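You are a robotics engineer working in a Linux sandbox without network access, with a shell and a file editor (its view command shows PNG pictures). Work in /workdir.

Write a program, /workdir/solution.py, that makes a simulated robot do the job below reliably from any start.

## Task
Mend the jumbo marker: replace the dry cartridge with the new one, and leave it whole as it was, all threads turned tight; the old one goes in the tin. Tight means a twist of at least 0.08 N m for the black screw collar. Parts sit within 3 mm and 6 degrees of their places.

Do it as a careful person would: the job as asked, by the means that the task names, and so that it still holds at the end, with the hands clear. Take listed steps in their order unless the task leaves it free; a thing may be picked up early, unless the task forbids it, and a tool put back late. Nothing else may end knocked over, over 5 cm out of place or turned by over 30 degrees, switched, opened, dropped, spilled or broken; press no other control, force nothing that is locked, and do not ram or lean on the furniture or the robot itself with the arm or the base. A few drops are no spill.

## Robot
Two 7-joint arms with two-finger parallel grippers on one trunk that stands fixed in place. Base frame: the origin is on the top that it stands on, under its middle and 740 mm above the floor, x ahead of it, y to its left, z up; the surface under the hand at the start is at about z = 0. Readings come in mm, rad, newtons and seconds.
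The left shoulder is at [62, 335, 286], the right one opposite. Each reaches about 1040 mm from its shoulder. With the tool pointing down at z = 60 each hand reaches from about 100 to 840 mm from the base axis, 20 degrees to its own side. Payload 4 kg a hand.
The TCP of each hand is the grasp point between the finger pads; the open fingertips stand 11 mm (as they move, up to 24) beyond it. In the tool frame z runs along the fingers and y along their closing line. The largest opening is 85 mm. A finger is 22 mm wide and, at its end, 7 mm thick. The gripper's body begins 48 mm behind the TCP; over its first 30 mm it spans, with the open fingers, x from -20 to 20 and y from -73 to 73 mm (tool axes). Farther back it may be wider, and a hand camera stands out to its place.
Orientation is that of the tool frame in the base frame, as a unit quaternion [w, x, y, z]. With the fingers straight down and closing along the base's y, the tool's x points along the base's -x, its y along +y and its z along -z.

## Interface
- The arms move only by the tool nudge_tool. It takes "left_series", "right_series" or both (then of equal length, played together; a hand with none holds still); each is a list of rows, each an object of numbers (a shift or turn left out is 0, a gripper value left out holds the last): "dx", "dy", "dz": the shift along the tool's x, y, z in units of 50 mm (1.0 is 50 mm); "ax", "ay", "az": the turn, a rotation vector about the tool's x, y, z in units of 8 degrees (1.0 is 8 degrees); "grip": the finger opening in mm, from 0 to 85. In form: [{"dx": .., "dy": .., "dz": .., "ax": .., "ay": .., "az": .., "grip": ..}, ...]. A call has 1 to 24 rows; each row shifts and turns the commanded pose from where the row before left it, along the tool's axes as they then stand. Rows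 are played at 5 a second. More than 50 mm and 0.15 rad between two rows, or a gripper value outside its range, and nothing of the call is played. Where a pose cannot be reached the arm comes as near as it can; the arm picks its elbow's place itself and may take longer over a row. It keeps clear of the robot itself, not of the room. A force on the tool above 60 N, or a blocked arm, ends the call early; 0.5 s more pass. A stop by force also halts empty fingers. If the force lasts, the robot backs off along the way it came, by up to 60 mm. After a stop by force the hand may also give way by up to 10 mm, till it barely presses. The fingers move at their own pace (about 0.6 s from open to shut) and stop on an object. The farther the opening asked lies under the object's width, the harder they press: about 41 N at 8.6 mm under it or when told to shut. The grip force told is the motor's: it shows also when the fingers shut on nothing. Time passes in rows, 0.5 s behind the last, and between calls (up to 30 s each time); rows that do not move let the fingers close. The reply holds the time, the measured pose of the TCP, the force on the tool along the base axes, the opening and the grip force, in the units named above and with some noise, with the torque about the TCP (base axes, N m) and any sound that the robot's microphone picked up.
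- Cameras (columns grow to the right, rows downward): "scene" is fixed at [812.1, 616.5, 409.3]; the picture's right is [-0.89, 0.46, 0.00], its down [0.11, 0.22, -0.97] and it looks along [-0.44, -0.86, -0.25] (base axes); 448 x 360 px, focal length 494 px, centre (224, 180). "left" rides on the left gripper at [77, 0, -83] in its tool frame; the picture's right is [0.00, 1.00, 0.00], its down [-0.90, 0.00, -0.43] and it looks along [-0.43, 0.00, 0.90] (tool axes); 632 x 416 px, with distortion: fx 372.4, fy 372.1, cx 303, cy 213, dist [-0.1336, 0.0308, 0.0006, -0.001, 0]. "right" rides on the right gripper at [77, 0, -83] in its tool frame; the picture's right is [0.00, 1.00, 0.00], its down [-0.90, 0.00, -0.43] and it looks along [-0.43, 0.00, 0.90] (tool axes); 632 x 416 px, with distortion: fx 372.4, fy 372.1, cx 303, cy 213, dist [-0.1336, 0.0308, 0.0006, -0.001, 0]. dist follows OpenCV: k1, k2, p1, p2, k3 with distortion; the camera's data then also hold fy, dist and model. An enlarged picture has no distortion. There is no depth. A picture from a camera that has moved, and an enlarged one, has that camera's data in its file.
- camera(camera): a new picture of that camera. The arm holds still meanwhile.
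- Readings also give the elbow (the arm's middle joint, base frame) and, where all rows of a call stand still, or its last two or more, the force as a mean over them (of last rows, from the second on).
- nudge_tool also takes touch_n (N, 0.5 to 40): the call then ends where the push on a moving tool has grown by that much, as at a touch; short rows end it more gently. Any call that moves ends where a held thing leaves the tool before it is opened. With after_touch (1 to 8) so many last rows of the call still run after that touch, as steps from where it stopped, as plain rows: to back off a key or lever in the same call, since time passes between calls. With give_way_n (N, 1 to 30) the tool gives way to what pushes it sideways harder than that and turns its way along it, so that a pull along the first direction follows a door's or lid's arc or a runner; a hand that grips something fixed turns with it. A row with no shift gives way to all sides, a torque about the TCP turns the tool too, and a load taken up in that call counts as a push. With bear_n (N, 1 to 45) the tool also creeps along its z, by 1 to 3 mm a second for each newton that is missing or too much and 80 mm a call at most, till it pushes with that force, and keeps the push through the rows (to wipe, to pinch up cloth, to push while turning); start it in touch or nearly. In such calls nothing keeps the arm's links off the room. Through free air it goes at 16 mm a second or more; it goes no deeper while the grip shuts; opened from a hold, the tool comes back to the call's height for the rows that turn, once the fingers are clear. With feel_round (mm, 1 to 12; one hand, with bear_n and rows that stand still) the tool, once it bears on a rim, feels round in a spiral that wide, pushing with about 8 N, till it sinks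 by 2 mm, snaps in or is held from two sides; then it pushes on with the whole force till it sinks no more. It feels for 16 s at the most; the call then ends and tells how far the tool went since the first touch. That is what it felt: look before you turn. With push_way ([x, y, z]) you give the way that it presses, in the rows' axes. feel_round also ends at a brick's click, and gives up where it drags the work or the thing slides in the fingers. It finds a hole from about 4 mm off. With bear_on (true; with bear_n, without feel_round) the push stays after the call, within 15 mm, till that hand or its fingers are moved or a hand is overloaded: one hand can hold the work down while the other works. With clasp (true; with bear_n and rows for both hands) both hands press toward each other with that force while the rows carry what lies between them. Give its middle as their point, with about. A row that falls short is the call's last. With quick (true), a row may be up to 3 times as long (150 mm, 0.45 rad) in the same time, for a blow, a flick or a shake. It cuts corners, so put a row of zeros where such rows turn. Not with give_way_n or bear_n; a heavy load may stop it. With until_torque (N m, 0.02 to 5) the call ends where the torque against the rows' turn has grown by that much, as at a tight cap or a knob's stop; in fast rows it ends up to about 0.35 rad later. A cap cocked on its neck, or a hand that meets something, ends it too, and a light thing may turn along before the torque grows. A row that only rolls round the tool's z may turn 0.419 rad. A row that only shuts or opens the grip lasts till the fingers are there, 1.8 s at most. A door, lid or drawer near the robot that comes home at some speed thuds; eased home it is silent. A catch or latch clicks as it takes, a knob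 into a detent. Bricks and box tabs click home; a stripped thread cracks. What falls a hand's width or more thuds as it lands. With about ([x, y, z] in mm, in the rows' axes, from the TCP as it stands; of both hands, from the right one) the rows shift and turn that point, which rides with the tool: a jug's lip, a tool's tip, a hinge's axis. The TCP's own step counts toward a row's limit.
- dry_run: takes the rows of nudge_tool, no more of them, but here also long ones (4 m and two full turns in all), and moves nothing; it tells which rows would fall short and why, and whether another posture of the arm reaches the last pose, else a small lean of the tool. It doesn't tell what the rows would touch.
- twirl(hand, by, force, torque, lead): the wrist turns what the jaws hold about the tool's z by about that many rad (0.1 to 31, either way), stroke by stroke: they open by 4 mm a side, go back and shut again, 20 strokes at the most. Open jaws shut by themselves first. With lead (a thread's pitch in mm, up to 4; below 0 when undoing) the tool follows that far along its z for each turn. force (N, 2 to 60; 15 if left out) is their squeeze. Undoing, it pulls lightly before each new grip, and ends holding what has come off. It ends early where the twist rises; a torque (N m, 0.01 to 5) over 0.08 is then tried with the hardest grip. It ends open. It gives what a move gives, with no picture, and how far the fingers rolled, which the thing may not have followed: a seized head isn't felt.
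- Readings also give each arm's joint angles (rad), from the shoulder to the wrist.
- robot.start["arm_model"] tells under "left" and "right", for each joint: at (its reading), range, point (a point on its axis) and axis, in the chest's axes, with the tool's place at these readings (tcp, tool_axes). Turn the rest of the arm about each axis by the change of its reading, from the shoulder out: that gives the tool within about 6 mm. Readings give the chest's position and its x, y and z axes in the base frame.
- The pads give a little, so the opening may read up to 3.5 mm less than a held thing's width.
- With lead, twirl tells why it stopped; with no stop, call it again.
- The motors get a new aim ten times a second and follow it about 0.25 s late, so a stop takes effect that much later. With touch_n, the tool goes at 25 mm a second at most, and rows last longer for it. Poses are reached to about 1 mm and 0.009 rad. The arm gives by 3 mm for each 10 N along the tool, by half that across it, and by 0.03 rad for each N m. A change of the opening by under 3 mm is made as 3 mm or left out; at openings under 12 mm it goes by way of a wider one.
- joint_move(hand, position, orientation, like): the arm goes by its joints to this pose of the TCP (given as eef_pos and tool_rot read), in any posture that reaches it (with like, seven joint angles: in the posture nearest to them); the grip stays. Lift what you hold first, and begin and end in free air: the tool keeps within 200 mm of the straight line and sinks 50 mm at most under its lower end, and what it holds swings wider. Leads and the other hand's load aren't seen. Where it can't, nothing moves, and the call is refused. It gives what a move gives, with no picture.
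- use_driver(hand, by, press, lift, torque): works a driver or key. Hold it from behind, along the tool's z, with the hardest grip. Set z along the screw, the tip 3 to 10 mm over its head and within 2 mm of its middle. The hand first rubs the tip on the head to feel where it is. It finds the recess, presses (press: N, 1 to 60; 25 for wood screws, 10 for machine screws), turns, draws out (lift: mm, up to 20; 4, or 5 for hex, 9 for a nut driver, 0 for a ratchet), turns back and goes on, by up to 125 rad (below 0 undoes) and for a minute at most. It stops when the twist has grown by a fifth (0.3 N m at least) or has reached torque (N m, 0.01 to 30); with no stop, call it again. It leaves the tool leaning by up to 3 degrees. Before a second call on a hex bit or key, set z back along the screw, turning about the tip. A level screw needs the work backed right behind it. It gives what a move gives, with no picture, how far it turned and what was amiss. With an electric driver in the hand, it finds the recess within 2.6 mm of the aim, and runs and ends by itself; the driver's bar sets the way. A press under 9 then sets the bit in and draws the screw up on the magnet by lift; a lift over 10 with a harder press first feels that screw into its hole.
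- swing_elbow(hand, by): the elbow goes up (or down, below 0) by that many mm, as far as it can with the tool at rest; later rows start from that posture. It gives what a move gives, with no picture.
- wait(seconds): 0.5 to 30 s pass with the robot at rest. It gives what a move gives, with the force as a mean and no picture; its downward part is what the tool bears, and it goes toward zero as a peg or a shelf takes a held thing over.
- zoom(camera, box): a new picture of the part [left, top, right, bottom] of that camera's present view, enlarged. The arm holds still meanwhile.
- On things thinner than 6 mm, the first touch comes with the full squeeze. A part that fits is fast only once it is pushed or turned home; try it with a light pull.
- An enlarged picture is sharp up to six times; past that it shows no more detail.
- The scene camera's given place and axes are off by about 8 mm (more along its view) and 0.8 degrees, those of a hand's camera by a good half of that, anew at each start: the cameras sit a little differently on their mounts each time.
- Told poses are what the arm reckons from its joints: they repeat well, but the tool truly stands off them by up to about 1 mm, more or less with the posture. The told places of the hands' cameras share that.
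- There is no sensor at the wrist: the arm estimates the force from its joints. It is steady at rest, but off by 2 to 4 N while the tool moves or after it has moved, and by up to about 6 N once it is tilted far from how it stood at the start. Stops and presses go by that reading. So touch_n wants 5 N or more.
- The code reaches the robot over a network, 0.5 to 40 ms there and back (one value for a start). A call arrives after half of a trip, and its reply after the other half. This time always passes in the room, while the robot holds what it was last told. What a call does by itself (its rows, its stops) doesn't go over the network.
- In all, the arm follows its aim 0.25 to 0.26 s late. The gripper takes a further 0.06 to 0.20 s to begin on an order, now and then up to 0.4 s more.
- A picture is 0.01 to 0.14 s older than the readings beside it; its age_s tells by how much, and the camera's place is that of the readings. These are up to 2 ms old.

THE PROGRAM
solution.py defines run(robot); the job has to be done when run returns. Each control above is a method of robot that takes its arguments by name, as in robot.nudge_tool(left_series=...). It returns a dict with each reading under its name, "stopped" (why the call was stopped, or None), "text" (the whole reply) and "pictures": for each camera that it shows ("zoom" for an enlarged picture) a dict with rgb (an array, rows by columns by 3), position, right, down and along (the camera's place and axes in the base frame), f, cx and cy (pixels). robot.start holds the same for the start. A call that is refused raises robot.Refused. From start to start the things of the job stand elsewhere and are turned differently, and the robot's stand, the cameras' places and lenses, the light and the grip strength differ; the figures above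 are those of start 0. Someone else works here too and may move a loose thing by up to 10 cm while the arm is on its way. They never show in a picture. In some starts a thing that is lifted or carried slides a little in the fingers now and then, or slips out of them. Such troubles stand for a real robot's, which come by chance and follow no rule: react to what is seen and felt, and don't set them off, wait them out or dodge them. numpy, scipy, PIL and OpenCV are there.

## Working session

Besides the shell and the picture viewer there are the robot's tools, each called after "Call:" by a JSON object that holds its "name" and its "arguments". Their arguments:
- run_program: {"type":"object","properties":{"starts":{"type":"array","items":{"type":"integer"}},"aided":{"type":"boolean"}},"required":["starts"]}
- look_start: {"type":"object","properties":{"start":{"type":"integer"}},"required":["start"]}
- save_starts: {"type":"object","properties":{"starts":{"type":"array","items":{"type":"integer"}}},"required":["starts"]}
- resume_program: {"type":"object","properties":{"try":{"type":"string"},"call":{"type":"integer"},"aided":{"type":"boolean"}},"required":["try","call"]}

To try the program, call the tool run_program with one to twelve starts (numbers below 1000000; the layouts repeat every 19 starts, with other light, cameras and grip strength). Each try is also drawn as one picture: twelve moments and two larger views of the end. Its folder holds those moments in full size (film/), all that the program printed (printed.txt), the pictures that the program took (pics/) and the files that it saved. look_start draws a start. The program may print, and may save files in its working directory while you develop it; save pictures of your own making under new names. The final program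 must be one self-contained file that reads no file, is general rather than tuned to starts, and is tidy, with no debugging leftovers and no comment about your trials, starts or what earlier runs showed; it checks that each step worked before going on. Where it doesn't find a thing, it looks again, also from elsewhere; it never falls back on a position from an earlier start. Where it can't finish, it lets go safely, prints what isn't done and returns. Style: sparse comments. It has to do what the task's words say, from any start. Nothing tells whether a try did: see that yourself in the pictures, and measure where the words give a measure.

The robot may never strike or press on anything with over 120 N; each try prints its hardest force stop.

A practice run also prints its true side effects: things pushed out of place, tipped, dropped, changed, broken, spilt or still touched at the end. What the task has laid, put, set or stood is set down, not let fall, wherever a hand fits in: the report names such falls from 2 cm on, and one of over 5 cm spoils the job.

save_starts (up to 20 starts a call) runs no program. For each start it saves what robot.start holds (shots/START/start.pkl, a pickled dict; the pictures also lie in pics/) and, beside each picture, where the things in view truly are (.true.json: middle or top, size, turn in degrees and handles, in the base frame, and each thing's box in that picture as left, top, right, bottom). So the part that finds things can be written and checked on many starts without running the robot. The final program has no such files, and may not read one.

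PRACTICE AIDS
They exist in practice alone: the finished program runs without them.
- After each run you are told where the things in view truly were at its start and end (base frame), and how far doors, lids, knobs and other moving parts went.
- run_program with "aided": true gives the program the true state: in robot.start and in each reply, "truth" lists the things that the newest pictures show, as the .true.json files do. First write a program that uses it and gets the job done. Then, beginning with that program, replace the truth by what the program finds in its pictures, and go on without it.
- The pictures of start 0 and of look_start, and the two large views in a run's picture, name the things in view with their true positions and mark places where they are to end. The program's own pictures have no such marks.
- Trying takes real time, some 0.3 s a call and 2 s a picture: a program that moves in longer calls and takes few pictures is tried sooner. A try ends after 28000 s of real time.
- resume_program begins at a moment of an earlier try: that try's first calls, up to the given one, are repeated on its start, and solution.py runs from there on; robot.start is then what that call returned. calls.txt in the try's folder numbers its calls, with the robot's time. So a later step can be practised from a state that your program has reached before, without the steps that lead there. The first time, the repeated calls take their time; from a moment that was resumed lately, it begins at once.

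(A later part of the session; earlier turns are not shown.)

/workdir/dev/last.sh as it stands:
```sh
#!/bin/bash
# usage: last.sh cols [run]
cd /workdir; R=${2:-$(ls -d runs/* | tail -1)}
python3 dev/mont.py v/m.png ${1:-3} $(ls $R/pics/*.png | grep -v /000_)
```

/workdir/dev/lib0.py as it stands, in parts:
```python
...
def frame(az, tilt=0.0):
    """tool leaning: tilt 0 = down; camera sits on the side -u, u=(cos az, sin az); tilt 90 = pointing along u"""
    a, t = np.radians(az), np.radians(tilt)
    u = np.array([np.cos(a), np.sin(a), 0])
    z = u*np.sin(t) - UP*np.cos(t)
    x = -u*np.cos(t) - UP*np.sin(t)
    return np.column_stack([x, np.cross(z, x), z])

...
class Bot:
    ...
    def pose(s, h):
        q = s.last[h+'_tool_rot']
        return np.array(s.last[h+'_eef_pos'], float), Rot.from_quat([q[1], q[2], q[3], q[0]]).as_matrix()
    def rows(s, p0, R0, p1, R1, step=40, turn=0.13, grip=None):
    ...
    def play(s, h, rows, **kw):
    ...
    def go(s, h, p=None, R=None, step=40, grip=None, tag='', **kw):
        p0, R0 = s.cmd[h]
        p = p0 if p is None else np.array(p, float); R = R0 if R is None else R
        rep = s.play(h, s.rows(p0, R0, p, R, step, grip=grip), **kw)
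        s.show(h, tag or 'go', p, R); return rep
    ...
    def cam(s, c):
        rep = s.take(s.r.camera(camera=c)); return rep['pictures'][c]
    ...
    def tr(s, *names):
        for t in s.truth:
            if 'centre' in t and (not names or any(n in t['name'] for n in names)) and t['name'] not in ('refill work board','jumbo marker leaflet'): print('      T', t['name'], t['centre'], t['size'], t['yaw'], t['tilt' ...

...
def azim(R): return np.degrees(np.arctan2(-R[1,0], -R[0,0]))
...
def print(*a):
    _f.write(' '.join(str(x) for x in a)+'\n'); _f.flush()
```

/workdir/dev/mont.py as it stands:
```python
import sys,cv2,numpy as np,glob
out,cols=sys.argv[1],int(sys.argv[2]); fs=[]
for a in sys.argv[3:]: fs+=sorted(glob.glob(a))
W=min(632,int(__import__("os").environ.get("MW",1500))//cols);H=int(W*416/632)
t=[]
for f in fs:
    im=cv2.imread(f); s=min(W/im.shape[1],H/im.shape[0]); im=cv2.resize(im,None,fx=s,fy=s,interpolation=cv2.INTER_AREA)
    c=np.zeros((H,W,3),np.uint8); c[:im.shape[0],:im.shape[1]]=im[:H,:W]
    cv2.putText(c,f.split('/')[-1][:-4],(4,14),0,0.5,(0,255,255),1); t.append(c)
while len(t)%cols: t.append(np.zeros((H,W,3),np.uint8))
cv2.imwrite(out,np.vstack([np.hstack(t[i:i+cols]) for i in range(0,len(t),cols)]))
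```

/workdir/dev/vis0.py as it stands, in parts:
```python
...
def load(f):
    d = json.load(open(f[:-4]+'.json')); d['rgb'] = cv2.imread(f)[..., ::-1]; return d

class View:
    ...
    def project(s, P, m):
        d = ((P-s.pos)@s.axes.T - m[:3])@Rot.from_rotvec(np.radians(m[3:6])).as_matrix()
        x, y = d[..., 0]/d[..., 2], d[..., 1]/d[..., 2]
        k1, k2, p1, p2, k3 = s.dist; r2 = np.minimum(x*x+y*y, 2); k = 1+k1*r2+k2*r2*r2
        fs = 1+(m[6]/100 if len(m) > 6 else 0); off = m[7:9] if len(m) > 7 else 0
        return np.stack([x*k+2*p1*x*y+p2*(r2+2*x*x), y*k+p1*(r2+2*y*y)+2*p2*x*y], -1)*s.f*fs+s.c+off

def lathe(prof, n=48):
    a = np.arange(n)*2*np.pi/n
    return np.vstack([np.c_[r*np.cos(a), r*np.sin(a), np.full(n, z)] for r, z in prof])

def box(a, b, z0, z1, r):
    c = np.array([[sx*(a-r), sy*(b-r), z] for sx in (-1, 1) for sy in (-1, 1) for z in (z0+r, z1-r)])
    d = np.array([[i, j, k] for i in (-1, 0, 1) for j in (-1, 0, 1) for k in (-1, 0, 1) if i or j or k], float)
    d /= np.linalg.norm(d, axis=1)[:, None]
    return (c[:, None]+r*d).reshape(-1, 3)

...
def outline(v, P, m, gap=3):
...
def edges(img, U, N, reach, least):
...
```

```bash
cd /workdir; R=$(ls -d runs/* | tail -1); cat $R/log.txt | grep -v -e "l trim" -e "stopped in row" -e "T dry" | awk 'NR<2 || !/l go/ || /STOP/' | sed -e 's/ T \[[^]]*\]//' -e 's/err.*\] //' | cut -c1-110; tail -1 $R/calls.txt; dev/last.sh 5
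```

```text
[277.9] l go: p [430.2  -1.9 170.6] F [-0.7, 2.3, 8.4] w 19.9 g 40.3 
      T cartridge [430.0, -1.0, 108.0] [20.0, 20.0, 112.0] 90.0 0 [52.0, 164.0]
      T jumbo marker barrel [430.0, -1.0, 63.0] [30.0, 30.0, 100.0] 90.0 0 [13.0, 113.0]
[280.5] l go: p [430.6  -2.  136.9] F [-1.8, -0.3, 1.3] w 19.9 g 40.9  STOP
      T cartridge [430.0, -1.0, 75.0] [20.0, 20.0, 112.0] 90.0 1 [19.0, 131.0]
      T jumbo marker barrel [430.0, -1.0, 63.0] [30.0, 30.0, 100.0] 91.0 0 [13.0, 113.0]
[281.4] l grip 35: p [430.6  -2.  136.7] F [-1.0, -1.2, -0.2] w 34.9 g 0.0 
      T cartridge [431.0, -1.0, 75.0] [20.0, 20.0, 112.0] 90.0 1 [19.0, 131.0]
      T jumbo marker barrel [430.0, -1.0, 63.0] [30.0, 30.0, 100.0] 91.0 0 [13.0, 113.0]
[294.2] l grip 10: p [476.1 169.3  58. ] F [0.4, -1.0, -1.1] w 12.0 g 16.6 
      T cartridge [431.0, -1.0, 75.0] [20.0, 20.0, 112.0] 90.0 1 [19.0, 131.0]
      T felt nib [431.0, -1.0, 151.0] [12.0, 12.0, 36.0] 104.0 0 [133.0, 169.0]
[307.2] l go: p [430.9  -1.1 160.4] F [-1.3, 0.3, 0.4] w 11.5 g 20.8  STOP
      T cartridge [431.0, -1.0, 75.0] [20.0, 20.0, 112.0] 90.0 1 [19.0, 131.0]
      T felt nib [431.0, -1.0, 139.0] [12.0, 12.0, 36.0] 104.0 0 [121.0, 157.0]
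[308.3] l grip 30: p [430.9  -1.1 160.4] F [-1.4, 0.3, -0.2] w 29.6 g 0.1 
      T cartridge [431.0, -1.0, 75.0] [20.0, 20.0, 112.0] 90.0 1 [19.0, 131.0]
      T felt nib [431.0, -1.0, 139.0] [12.0, 12.0, 36.0] 104.0 1 [121.0, 157.0]
      T black screw collar [545.0, 51.0, 30.0] [33.0, 33.0, 41.0] 161.0 0 [9.0, 50.0]
[315.0] l grip 0: p [545.1  50.   33.9] F [0.7, -1.1, -0.8] w 32.3 g 41.3 
      T black screw collar [430.0, -1.0, 182.0] [33.0, 33.0, 41.0] -78.0 0 [161.0, 202.0]
[327.3] l go: p [430.9  -1.2 132.1] F [-1.0, -1.0, -0.4] w 32.3 g 40.6  STOP
      T black screw collar [430.0, -1.0, 128.0] [33.0, 33.0, 41.0] -78.0 0 [107.0, 148.0]
      T jumbo marker barrel [430.0, -1.0, 63.0] [30.0, 30.0, 100.0] 91.0 0 [13.0, 113.0]
198 327.3 s camera
```

View /workdir/v/m.png

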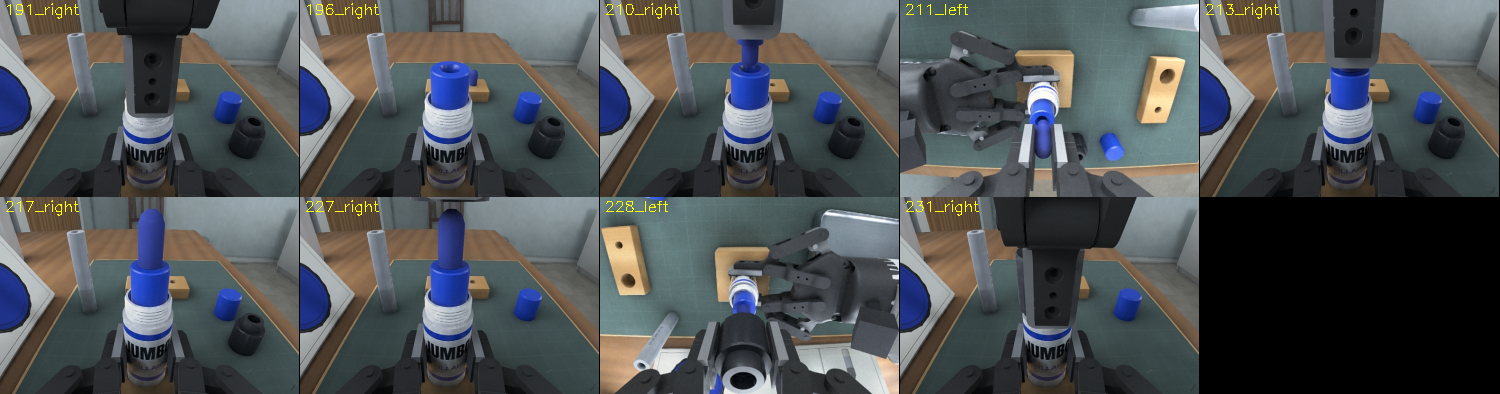

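```bash
cd /workdir; cat > dev/e12.py <<'EOF'
def run(robot):
    b = Bot(robot)
    P = np.array([430.5,-1.2,130.5]); az=180; total=0
    def st(tag):
        L=b.last; print(f"{tag} tot {total:.0f} az {azim(b.pose('left')[1]):.1f} p {b.pose('left')[0]} F {L['left_force']} Tz {L['left_ft_torque'][2]} | R z {L['right_eef_pos'][2]} Tz {L['right_ft_torque'][2]} Fz {L['right_force'][2]}", [l for l in L['text'].split('\n') if l.startswith(('heard','stopped'))])
    def turn(d, step=0.13, **kw):
        nonlocal az,total,P
        P=P+[0,0,d/360*2]; az+=d; total-=d
        b.play('left', b.rows(*b.cmd['left'], P, frame(az), turn=step), **kw)
    b.play('left', b.rows(*b.cmd['left'], P, frame(az))); st('press')
    for k in range(4):
        while az>-10 and total<1050:
            turn(-65); st('t')
        b.cam('right'); b.tr('collar')
        b.play('left',[{'grip':45}])
        back=min(300-az,330) if total<1050 else 200-az
        for i in range(2):
            az+=back/2; b.play('left', b.rows(*b.cmd['left'], P, frame(az)))
        b.play('left',[{'grip':0}]); st('regrip')
        if total>=1050: break
    for i in range(32):
        turn(-5); st('s')
        if i%8==7: b.cam('right'); b.tr('collar','barrel')
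EOF
cat dev/lib0.py dev/e12.py > solution.py
```

```text
(no output)
```

Call:
{"name": "resume_program", "arguments": {"try": "013_start0", "call": 198, "aided": true}}

```text
start 0: the program ran to its end; ended at 440 s after 74 calls; force stops 0; side effects: jumbo barrel is still touched; jumbo collar is still touched; picture: runs/014_start0/film.png
truly, at the start (base frame, mm): cartridge middle [424.0, 170.0, 69.0], turned 90.0 degrees; black screw collar middle [430.0, 0.0, 122.0], turned 90.0 degrees; jumbo marker cap middle [430.0, 0.0, 150.0], turned 90.0 degrees; tin top [460.0, -210.0, 13.0], turned 90.0 degrees; tin middle [460.0, -210.0, 23.0], turned 90.0 degrees; jumbo marker barrel middle [430.0, 0.0, 63.0], turned 90.0 degrees; jumbo marker leaflet middle [184.0, -44.0, 133.0], turned 92.0 degrees; refill work board middle [460.0, 0.0, 22.0], turned 90.0 degrees
truly, at the end (base frame, mm): cartridge middle [431.0, -1.0, 75.0], turned -73.0 degrees; felt nib middle [431.0, -1.0, 139.0], turned -72.0 degrees; black screw collar middle [431.0, -1.0, 122.0], turned 118.0 degrees; jumbo marker cap middle [545.0, 110.0, 27.0], turned 90.0 degrees; dry cartridge middle [351.0, 119.0, 65.0], turned -179.0 degrees; tin top [457.0, -174.0, 13.0], turned 87.0 degrees; jumbo marker barrel middle [431.0, -1.0, 63.0], turned -73.0 degrees; refill work board middle [460.0, 0.0, 22.0], turned 90.0 degrees; tin middle [457.0, -174.0, 23.0], turned 87.0 degrees; jumbo marker leaflet middle [184.0, -44.0, 133.0], turned 92.0 degrees
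```

```bash
cd /workdir; R=$(ls -d runs/* | tail -1); cat $R/log.txt | sed -e 's/\[\]//' -e 's/black screw//' -e 's/p \[[^ ]* *[^ ]* */p [/'| cut -c1-130; tail -1 $R/calls.txt
```

```text
press tot 0 az 179.8 p [132.3] F [-1.9, -0.4, 4.2] Tz 0.0 | R z 71.0 Tz 0.09 Fz -4.6 
t tot 65 az 114.7 p [131.9] F [-1.0, -0.8, 1.8] Tz 0.1 | R z 71.0 Tz 0.28 Fz -4.4 
t tot 130 az 49.8 p [131.5] F [-0.3, -0.7, 4.1] Tz -0.03 | R z 71.0 Tz 0.13 Fz -4.2 
t tot 195 az -15.4 p [131.1] F [-0.5, -0.3, 3.2] Tz 0.05 | R z 71.0 Tz 0.18 Fz -3.6 
      T  collar [430.0, -1.0, 127.0] [33.0, 33.0, 41.0] 87.0 0 [106.0, 147.0]
regrip tot 195 az -60.1 p [130.9] F [-0.3, -1.1, -1.2] Tz -0.04 | R z 71.0 Tz 0.19 Fz -4.2 
t tot 260 az -125.1 p [130.6] F [0.5, -1.2, -0.8] Tz 0.03 | R z 71.0 Tz 0.1 Fz -4.4 
t tot 325 az 169.9 p [130.3] F [-1.9, -1.2, 0.1] Tz 0.0 | R z 71.0 Tz 0.19 Fz -3.8 
t tot 390 az 105.1 p [130.2] F [-0.6, 0.7, -0.5] Tz -0.12 | R z 71.2 Tz 0.19 Fz -4.0 
t tot 455 az 40.2 p [130. ] F [1.2, -1.2, 0.0] Tz -0.01 | R z 71.4 Tz -0.02 Fz -1.3 
t tot 520 az -25.1 p [130. ] F [-0.8, -1.0, -0.6] Tz 0.05 | R z 71.9 Tz 0.02 Fz -1.1 
      T  collar [430.0, -1.0, 126.0] [33.0, 33.0, 41.0] 122.0 0 [105.0, 146.0]
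regrip tot 520 az -59.7 p [130.7] F [0.9, 0.3, -0.3] Tz -0.02 | R z 71.1 Tz -0.03 Fz -2.8 
t tot 585 az -124.9 p [130.4] F [-0.5, -2.7, -0.8] Tz 0.13 | R z 71.1 Tz 0.0 Fz -3.3 
t tot 650 az 170.0 p [129.8] F [-1.9, -1.1, -1.1] Tz -0.04 | R z 71.1 Tz 0.1 Fz -2.8 
t tot 715 az 105.0 p [129.5] F [-1.8, 0.3, -0.9] Tz -0.07 | R z 71.2 Tz 0.02 Fz -2.3 
t tot 780 az 40.2 p [129.7] F [0.8, -0.8, -0.9] Tz 0.01 | R z 71.5 Tz 0.16 Fz -1.7 
t tot 845 az -24.8 p [129.8] F [0.0, -0.8, -1.6] Tz -0.04 | R z 72.0 Tz 0.11 Fz -0.3 
      T  collar [430.0, -1.0, 124.0] [33.0, 33.0, 41.0] 157.0 0 [104.0, 145.0]
regrip tot 845 az -59.6 p [130.6] F [0.5, -0.5, -1.2] Tz 0.03 | R z 71.0 Tz 0.1 Fz -4.5 
t tot 910 az -124.7 p [130.3] F [-0.1, -1.4, -0.4] Tz -0.08 | R z 71.0 Tz 0.09 Fz -4.5 
t tot 975 az 170.4 p [129.7] F [0.4, -1.8, -1.3] Tz -0.06 | R z 71.2 Tz 0.0 Fz -4.7 
t tot 1040 az 105.5 p [129.6] F [0.9, -0.7, 0.0] Tz 0.01 | R z 71.4 Tz 0.19 Fz -2.3 
t tot 1105 az 41.6 p [129.9] F [0.8, -0.9, -0.5] Tz 0.6 | R z 71.4 Tz -0.36 Fz -1.0 
      T  collar [430.0, -1.0, 122.0] [33.0, 33.0, 41.0] -95.0 0 [102.0, 143.0]
regrip tot 1105 az -159.6 p [130.6] F [-0.8, -1.9, -0.4] Tz -0.07 | R z 70.9 Tz 0.07 Fz -4.8 
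s tot 1110 az -164.3 p [130.6] F [-0.3, -1.6, 0.6] Tz 0.16 | R z 70.8 Tz -0.09 Fz -4.7 
s tot 1115 az -168.6 p [130.6] F [-0.9, -2.1, -0.4] Tz 0.59 | R z 70.9 Tz -0.3 Fz -4.0 
s tot 1120 az -172.9 p [130.6] F [-1.1, -1.6, -0.1] Tz 0.74 | R z 70.8 Tz -0.5 Fz -4.6 
s tot 1125 az -178.7 p [130.5] F [-0.5, -1.4, -0.2] Tz 0.5 | R z 70.8 Tz -0.53 Fz -4.3 
s tot 1130 az 176.2 p [130.6] F [-1.3, -1.1, -0.9] Tz 0.43 | R z 70.9 Tz -0.44 Fz -4.5 
s tot 1135 az 170.9 p [130.6] F [-1.2, -0.7, -0.3] Tz 0.3 | R z 71.0 Tz -0.35 Fz -4.4 
s tot 1140 az 165.8 p [130.6] F [-1.1, 0.0, -0.3] Tz 0.17 | R z 70.9 Tz -0.25 Fz -4.1 
s tot 1145 az 161.2 p [130.3] F [-1.1, -0.9, -0.6] Tz 0.39 | R z 70.9 Tz -0.46 Fz -3.1 
      T  collar [431.0, -1.0, 122.0] [33.0, 33.0, 41.0] -122.0 0 [101.0, 142.0]
      T jumbo marker barrel [431.0, 0.0, 63.0] [30.0, 30.0, 100.0] 47.0 0 [13.0, 113.0]
s tot 1150 az 156.9 p [130.3] F [-0.7, -0.6, 0.0] Tz 0.8 | R z 70.9 Tz -0.71 Fz -2.5 
s tot 1155 az 151.4 p [130.3] F [-0.4, -0.5, 0.2] Tz 0.51 | R z 70.9 Tz -0.4 Fz -3.6 
s tot 1160 az 146.0 p [130.3] F [-1.3, -0.9, -0.3] Tz 0.34 | R z 70.9 Tz -0.3 Fz -3.4 
s tot 1165 az 140.7 p [130.3] F [-1.6, -0.7, 1.2] Tz 0.31 | R z 70.9 Tz -0.21 Fz -3.1 
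s tot 1170 az 136.0 p [130.3] F [-0.9, -0.7, 0.2] Tz 0.02 | R z 70.9 Tz -0.08 Fz -3.1 
s tot 1175 az 131.2 p [130.4] F [-0.7, -1.2, 0.8] Tz 0.33 | R z 70.9 Tz -0.35 Fz -4.4 
s tot 1180 az 126.9 p [130.4] F [-1.5, -1.7, 1.6] Tz 0.6 | R z 70.9 Tz -0.59 Fz -3.3 
s tot 1185 az 121.2 p [130.3] F [-0.2, -1.3, 0.1] Tz 0.52 | R z 70.8 Tz -0.55 Fz -3.9 
      T  collar [431.0, -1.0, 122.0] [33.0, 33.0, 41.0] -162.0 0 [101.0, 142.0]
      T jumbo marker barrel [431.0, -1.0, 63.0] [30.0, 30.0, 100.0] 7.0 0 [13.0, 113.0]
s tot 1190 az 116.2 p [130.3] F [0.1, -0.3, 0.9] Tz 0.32 | R z 70.8 Tz -0.47 Fz -4.0 
s tot 1195 az 111.2 p [130.5] F [-0.5, 0.7, 0.5] Tz 0.4 | R z 70.9 Tz -0.34 Fz -3.8 
s tot 1200 az 105.9 p [130.5] F [-0.1, 0.4, -0.1] Tz 0.24 | R z 70.9 Tz -0.22 Fz -3.7 
s tot 1205 az 101.1 p [130.4] F [0.2, 1.0, 0.9] Tz 0.27 | R z 70.8 Tz -0.38 Fz -3.2 
s tot 1210 az 96.9 p [130.3] F [-0.3, 0.4, -1.4] Tz 0.66 | R z 70.8 Tz -0.67 Fz -3.1 
s tot 1215 az 91.1 p [130.5] F [0.6, 0.2, 0.1] Tz 0.51 | R z 70.8 Tz -0.34 Fz -3.5 
s tot 1220 az 86.5 p [130.5] F [0.6, -0.6, 0.0] Tz 0.39 | R z 70.9 Tz -0.23 Fz -3.4 
s tot 1225 az 80.9 p [130.4] F [0.7, 0.0, -0.9] Tz 0.26 | R z 70.8 Tz -0.12 Fz -3.3 
      T  collar [431.0, -1.0, 122.0] [33.0, 33.0, 41.0] 158.0 0 [101.0, 142.0]
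      T jumbo marker barrel [431.0, -1.0, 63.0] [30.0, 30.0, 100.0] -33.0 0 [13.0, 113.0]
s tot 1230 az 76.0 p [130.4] F [0.2, -1.7, -0.9] Tz 0.16 | R z 70.8 Tz 0.02 Fz -3.3 
s tot 1235 az 71.3 p [130.5] F [0.4, -0.8, -1.4] Tz 0.48 | R z 70.8 Tz -0.26 Fz -4.4 
s tot 1240 az 66.7 p [130.5] F [-0.1, -1.2, -1.3] Tz 0.8 | R z 70.9 Tz -0.47 Fz -4.4 
s tot 1245 az 61.8 p [130.4] F [0.2, -0.3, -0.6] Tz 0.6 | R z 70.8 Tz -0.35 Fz -4.0 
s tot 1250 az 56.3 p [130.4] F [1.1, 0.3, -0.6] Tz 0.55 | R z 70.8 Tz -0.22 Fz -4.3 
s tot 1255 az 51.2 p [130.5] F [0.1, -0.3, 0.0] Tz 0.39 | R z 70.8 Tz -0.13 Fz -3.9 
s tot 1260 az 45.9 p [130.5] F [-0.9, 0.2, -0.9] Tz 0.17 | R z 70.8 Tz 0.01 Fz -4.0 
s tot 1265 az 41.2 p [130.4] F [0.1, 0.5, -1.7] Tz 0.45 | R z 70.9 Tz -0.33 Fz -6.1 
      T  collar [431.0, -1.0, 122.0] [33.0, 33.0, 41.0] 118.0 0 [101.0, 142.0]
      T jumbo marker barrel [431.0, -1.0, 63.0] [30.0, 30.0, 100.0] -73.0 0 [13.0, 113.0]
272 439.9 s camera
```

```bash
cd /workdir; cat > dev/e13.py <<'EOF'
def run(robot):
    b = Bot(robot)
    b.go('left',[430,100,300],frame(120))
    sg=1
    for roll in (0,0.5):
        for dz in (0.0004,0.0008,0.0016,0.003,0.007):
            p0=b.pose('left')[0]
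            b.play('left',[{'dz':dz,'az':roll*sg}]*24); sg=-sg
            print(roll,dz,'want',round(-dz*50*24,2),'got',b.pose('left')[0]-p0, b.last['clock'])
    for a in (0.004,0.02,0.06):
        R0=b.pose('left')[1]; b.play('left',[{'ax':a}]*24)
        print('ax want',a*8*24,np.degrees(Rot.from_matrix(R0.T@b.pose('left')[1]).as_rotvec()))
EOF
cat dev/lib0.py dev/e13.py > solution.py; grep -n -E "^(22[0-9]|23[0-5]) " runs/014_start0/calls.txt | tr '\n' ';'
```

```text
220:220 380.1 s nudge_tool;221:221 382.6 s nudge_tool;222:222 385.6 s nudge_tool;223:223 385.6 s camera;224:224 387.3 s nudge_tool;225:225 392.2 s nudge_tool;226:226 397.1 s nudge_tool;227:227 398.2 s nudge_tool;228:228 400.6 s nudge_tool;229:229 402.9 s nudge_tool;230:230 405.9 s nudge_tool;231:231 408.2 s nudge_tool;232:232 408.2 s camera;233:233 409.9 s nudge_tool;234:234 412.6 s nudge_tool;235:235 415.3 s nudge_tool;
```

Call:
{"name": "run_program", "arguments": {"starts": [0]}}

```text
start 0: the program ran to its end; ended at 73 s after 14 calls; force stops 0; side effects: none; picture: runs/015_start0/film.png
truly, at the start (base frame, mm): cartridge middle [424.0, 170.0, 69.0], turned 90.0 degrees; black screw collar middle [430.0, 0.0, 122.0], turned 90.0 degrees; jumbo marker cap middle [430.0, 0.0, 150.0], turned 90.0 degrees; tin top [460.0, -210.0, 13.0], turned 90.0 degrees; tin middle [460.0, -210.0, 23.0], turned 90.0 degrees; jumbo marker barrel middle [430.0, 0.0, 63.0], turned 90.0 degrees; jumbo marker leaflet middle [184.0, -44.0, 133.0], turned 92.0 degrees; refill work board middle [460.0, 0.0, 22.0], turned 90.0 degrees
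truly, at the end (base frame, mm): cartridge middle [424.0, 170.0, 69.0], turned 90.0 degrees; black screw collar middle [430.0, 0.0, 122.0], turned 90.0 degrees; jumbo marker cap middle [430.0, 0.0, 150.0], turned 90.0 degrees; tin top [460.0, -210.0, 13.0], turned 90.0 degrees; jumbo marker barrel middle [430.0, 0.0, 63.0], turned 90.0 degrees; refill work board middle [460.0, 0.0, 22.0], turned 90.0 degrees; jumbo marker leaflet middle [184.0, -44.0, 133.0], turned 92.0 degrees; tin middle [460.0, -210.0, 23.0], turned 90.0 degrees
```

```bash
cd /workdir; R=$(ls -d runs/* | tail -1); cat $R/log.txt
```

```text
[3.9] l go: p [429.7 100.2 299.5] F [-0.5, -0.2, 0.3] T [-0.05, -0.15, -0.04] w 85.3 g 0.1 err [-0.3  0.2 -0.5] [0.21 0.14 0.25] 
0 0.0004 want -0.48 got [-0.1  0.1  0.5] 9.2
0 0.0008 want -0.96 got [0. 0. 0.] 14.6
0 0.0016 want -1.92 got [ 0.1  0.  -2.4] 19.9
0 0.003 want -3.6 got [-0.2  0.1 -2.6] 25.2
0 0.007 want -8.4 got [-0.2  0.1 -9.2] 30.5
0.5 0.0004 want -0.48 got [ 0.2 -1.  -1. ] 35.8
0.5 0.0008 want -0.96 got [0.  0.8 0.8] 41.1
0.5 0.0016 want -1.92 got [-0.4 -0.5 -2.2] 46.4
0.5 0.003 want -3.6 got [ 0.1  0.2 -2.6] 51.7
0.5 0.007 want -8.4 got [  0.4   0.  -10. ] 57.0
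ax want 0.768 [0.94 0.07 0.11]
ax want 3.84 [ 3.73 -0.35 -0.03]
ax want 11.52 [11.77  0.31 -0.03]
```

```bash
cd /workdir; cat > dev/cal1.py <<'EOF'
import sys; sys.path.insert(0,'dev')
from vis0 import *
V=[View(load(f'runs/004_start0/pics/{n}_right.png')) for n in ('000','005','009')]
S=[('blue',lathe([(15.2,132),(15.2,166),(13.2,168)])+[430,0,0],lambda P:P[:,2]>134),
   ('blue',lathe([(10,35),(10,125)])+[424,170,0],lambda P:P[:,2]>45),
   ('wood',box(35.1,35.1,9,43,2.2)+[430,0,0],lambda P:P[:,2]>15),
   ('wood',box(50.1,22.2,9,28.8,2.2)+[450,170,0],lambda P:P[:,2]>15)]
q=np.zeros(6)
for reach in (20,14,10,6,4,3,2):
    obs=[]
    for v in V:
        for ft,P,keep in S:
            i,j,w,N=outline(v,P,q); X=P[i]*(1-w)+P[j]*w; U=v.project(X,q)
            t,ok=edges(v.feat[ft],U,N,reach,12); ok&=keep(X)
            obs.append((v,X[ok],N[ok],(U+t[:,None]*N)[ok]))
    r=least_squares(lambda q:np.concatenate([((v.project(X,q)-E)*N).sum(1) for v,X,N,E in obs]),q,loss='cauchy',f_scale=max(.5,reach/5)); q=r.x
print(q,np.median(abs(r.fun)),len(r.fun))
ims=[]
for f,y0 in (('004_start0/pics/037',0),('007_start0/pics/121',-0.5),('013_start0/pics/217',-1),('012_start0/pics/154',-1),('013_start0/pics/210',-1)):
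    v=View(load('runs/'+f+'_right.png')); k=9
    zs,xs=np.meshgrid(np.arange(165,88,-1/k),np.arange(-19,19,1/k),indexing='ij')
    U=v.project(np.stack([430+xs,0*xs+y0,zs],-1),q).astype(np.float32)
    im=cv2.remap((v.rgb/255)**0.7*255,U[...,0],U[...,1],1)[...,::-1].astype(np.uint8).copy()
    for z in range(90,165,5): cv2.line(im,(0,(165-z)*k),(25,(165-z)*k),(0,255,255)); cv2.putText(im,str(z),(0,(165-z)*k-2),0,0.35,(0,255,255))
    for x in range(-15,16,5):
        for z in range(90,165,5): cv2.circle(im,((x+19)*k,(165-z)*k),1,(0,0,255),-1)
    ims.append(im)
cv2.imwrite('v/m.png',np.hstack(ims))
EOF
python3 dev/cal1.py
```

```text
[-4.18 -3.75 -6.89 -0.34  0.32 -0.25] 0.22040872683096138 527
```

View /workdir/v/m.png

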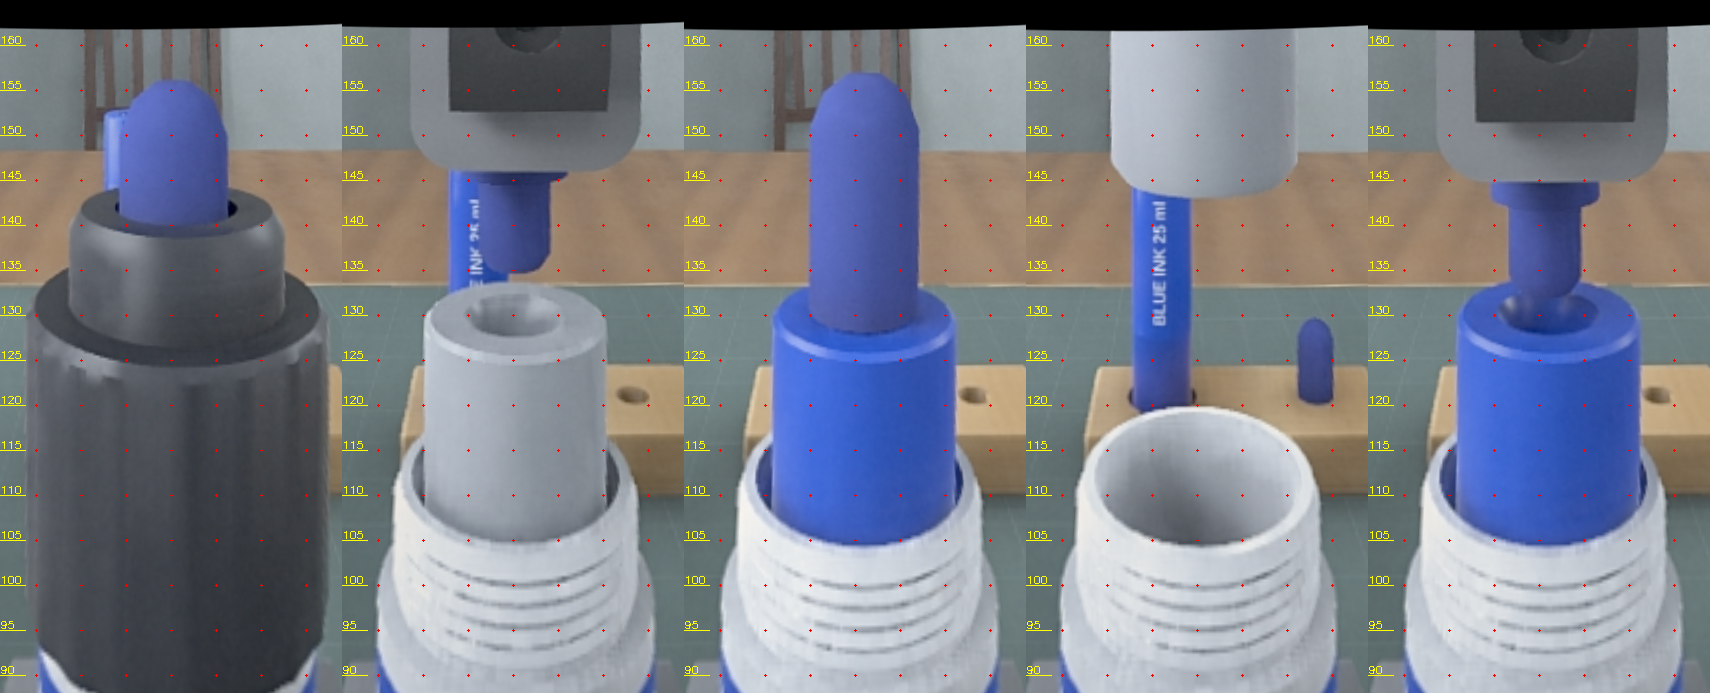

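```bash
cd /workdir; ls; ls dev runs; cat dev/lib0.py
```

```text
dev
pics
runs
shots
solution.py
start0
summ.py
v
dev:
cal0.py
cal1.py
e1.py
e10.py
e11.py
e12.py
e13.py
e2.py
e3.py
e4.py
e5.py
e6.py
e7.py
e8.py
e9.py
kin0.py
last.sh
lib0.py
mont.py
t1.py
vis0.py

runs:
001_start0
003_start0
004_start0
005_start0
006_start0
007_start0
008_start0
008_start7
008_start9
009_start0
010_start0
011_start0
011_start17
012_start0
013_start0
014_start0
015_start0
import numpy as np, cv2
from scipy.spatial.transform import Rotation as Rot
np.set_printoptions(precision=2, suppress=True, linewidth=160)
UP = np.array([0, 0, 1.0])

def frame(az, tilt=0.0):
    """tool leaning: tilt 0 = down; camera sits on the side -u, u=(cos az, sin az); tilt 90 = pointing along u"""
    a, t = np.radians(az), np.radians(tilt)
    u = np.array([np.cos(a), np.sin(a), 0])
    z = u*np.sin(t) - UP*np.cos(t)
    x = -u*np.cos(t) - UP*np.sin(t)
    return np.column_stack([x, np.cross(z, x), z])

def side(az, down):
    """pointing along az, dipping by down degrees, camera on top"""
    return frame(az+180, -(90-down))

class Bot:
    def __init__(s, robot):
        s.r = robot; s.last = robot.start; s.truth = robot.start.get('truth'); s.cmd = {}
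        for h in ('left','right'): s.sync(h)
    def sync(s, h): s.cmd[h] = s.pose(h)
    def take(s, rep):
        if 'left_eef_pos' in rep: s.last = rep
        if rep.get('truth'): s.truth = rep['truth']
        return rep
    def pose(s, h):
        q = s.last[h+'_tool_rot']
        return np.array(s.last[h+'_eef_pos'], float), Rot.from_quat([q[1], q[2], q[3], q[0]]).as_matrix()
    def rows(s, p0, R0, p1, R1, step=40, turn=0.13, grip=None):
        rv = Rot.from_matrix(R0.T@R1).as_rotvec()
        n = int(max(1, np.ceil(np.linalg.norm(p1-p0)/step), np.ceil(np.linalg.norm(rv)/turn)))
        out = []
        for i in range(n):
            R = R0@Rot.from_rotvec(rv*i/n).as_matrix()
            d = R.T@(p1-p0)/n/50; a = np.degrees(rv/n)/8
            row = dict(dx=d[0], dy=d[1], dz=d[2], ax=a[0], ay=a[1], az=a[2])
            if grip is not None: row['grip'] = grip
            out.append({k: float(v) for k, v in row.items()})
        return out
    def play(s, h, rows, **kw):
        for i in range(0, len(rows), 24):
            rep = s.take(s.r.nudge_tool(**{h+'_series': rows[i:i+24]}, **kw))
            p, R = s.cmd[h]
            for r in rows[i:i+24]:
                p = p + R@np.array([r.get(k,0) for k in ('dx','dy','dz')])*50
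                R = R@Rot.from_rotvec(np.radians([8*r.get(k,0) for k in ('ax','ay','az')])).as_matrix()
            s.cmd[h] = p, R
            if rep['stopped'] or kw.get('bear_n') or 'out of reach' in rep['text']: s.sync(h); break
        return rep
    def go(s, h, p=None, R=None, step=40, grip=None, tag='', **kw):
        p0, R0 = s.cmd[h]
        p = p0 if p is None else np.array(p, float); R = R0 if R is None else R
        rep = s.play(h, s.rows(p0, R0, p, R, step, grip=grip), **kw)
        s.show(h, tag or 'go', p, R); return rep
    def rel(s, h, d, step=40, tag='', **kw):
        p0, R0 = s.cmd[h]
        rep = s.play(h, s.rows(p0, R0, p0+np.array(d, float), R0, step), **kw)
        s.show(h, tag or 'rel', *s.cmd[h]); return rep
    def fine(s, h, p, R, **kw):
        s.go(h, p, R, **kw)
        for i in range(2):
            p1, R1 = s.pose(h)
            if np.abs(p1-p).max() < 0.5: break
            s.cmd[h] = (s.cmd[h][0] + 0.8*(p1-p), s.cmd[h][1])
            s.go(h, p, R, tag='trim')
    def grip(s, h, w):
        rep = s.play(h, [{'grip': w}]); s.show(h, f'grip {w}'); return rep
    def show(s, h, tag, p=None, R=None):
        L = s.last; p1, R1 = s.pose(h)
        e = '' if p is None else f' err {p1-p} {np.degrees(Rot.from_matrix(R1@R.T).as_rotvec())}'
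        print(f"[{L['clock']:.1f}] {h[0]} {tag}: p {p1} F {L[h+'_force']} T {L[h+'_ft_torque']} w {L[h+'_width']} g {L[h+'_grasp_force']}{e} {' STOP' if L['stopped'] else ''}")
        extra = [l for l in L['text'].split('\n') if not l.startswith(('left_', 'right_', 'clock', 'chest', 'left joints allow', 'right joints allow'))]
        if extra: print('      >>', ' | '.join(extra)[:260])
    def cam(s, c):
        rep = s.take(s.r.camera(camera=c)); return rep['pictures'][c]
    def zoom(s, c, box):
        rep = s.take(s.r.zoom(camera=c, box=[int(v) for v in box])); return rep['pictures']['zoom']
    def zoom_at(s, c, p, half):
        cam = SCENE0 if c=='scene' and 'scene' not in s.r.start.get('pictures',{}) else s.r.start['pictures'][c]
        u = project(cam, p); H, W = cam['rgb'].shape[:2]
        return s.zoom(c, [max(0,u[0]-half), max(0,u[1]-half*H/W), min(W,u[0]+half), min(H,u[1]+half*H/W)])
    def tr(s, *names):
        for t in s.truth:
            if 'centre' in t and (not names or any(n in t['name'] for n in names)) and t['name'] not in ('refill work board','jumbo marker leaflet'): print('      T', t['name'], t['centre'], t['size'], t['yaw'], t['tilt'], t['foot_top_z'])

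def project(cam, P):
    d = np.asarray(P, float) - cam['position']
    x, y = d@cam['right']/(d@cam['along']), d@cam['down']/(d@cam['along'])
    if 'dist' in cam:
        k1, k2, p1, p2, k3 = cam['dist']; r2 = x*x+y*y; k = 1+k1*r2+k2*r2*r2+k3*r2**3
        x, y = x*k+2*p1*x*y+p2*(r2+2*x*x), y*k+p1*(r2+2*y*y)+2*p2*x*y
    return np.stack([cam['cx']+cam['f']*x, cam['cy']+cam.get('fy', cam['f'])*y], -1)

SCENE0 = dict(position=np.array([812.1, 616.5, 409.3]), right=np.array([-0.889, 0.4578, 0.0]), down=np.array([0.1145, 0.2223, -0.9682]), along=np.array([-0.4433, -0.8608, -0.25]), f=494.4, cx=224.0, cy=180.0, rgb=np.zeros((360,448,3)))

def azim(R): return np.degrees(np.arctan2(-R[1,0], -R[0,0]))
_f = open('log.txt','w')
def print(*a):
    _f.write(' '.join(str(x) for x in a)+'\n'); _f.flush()
```

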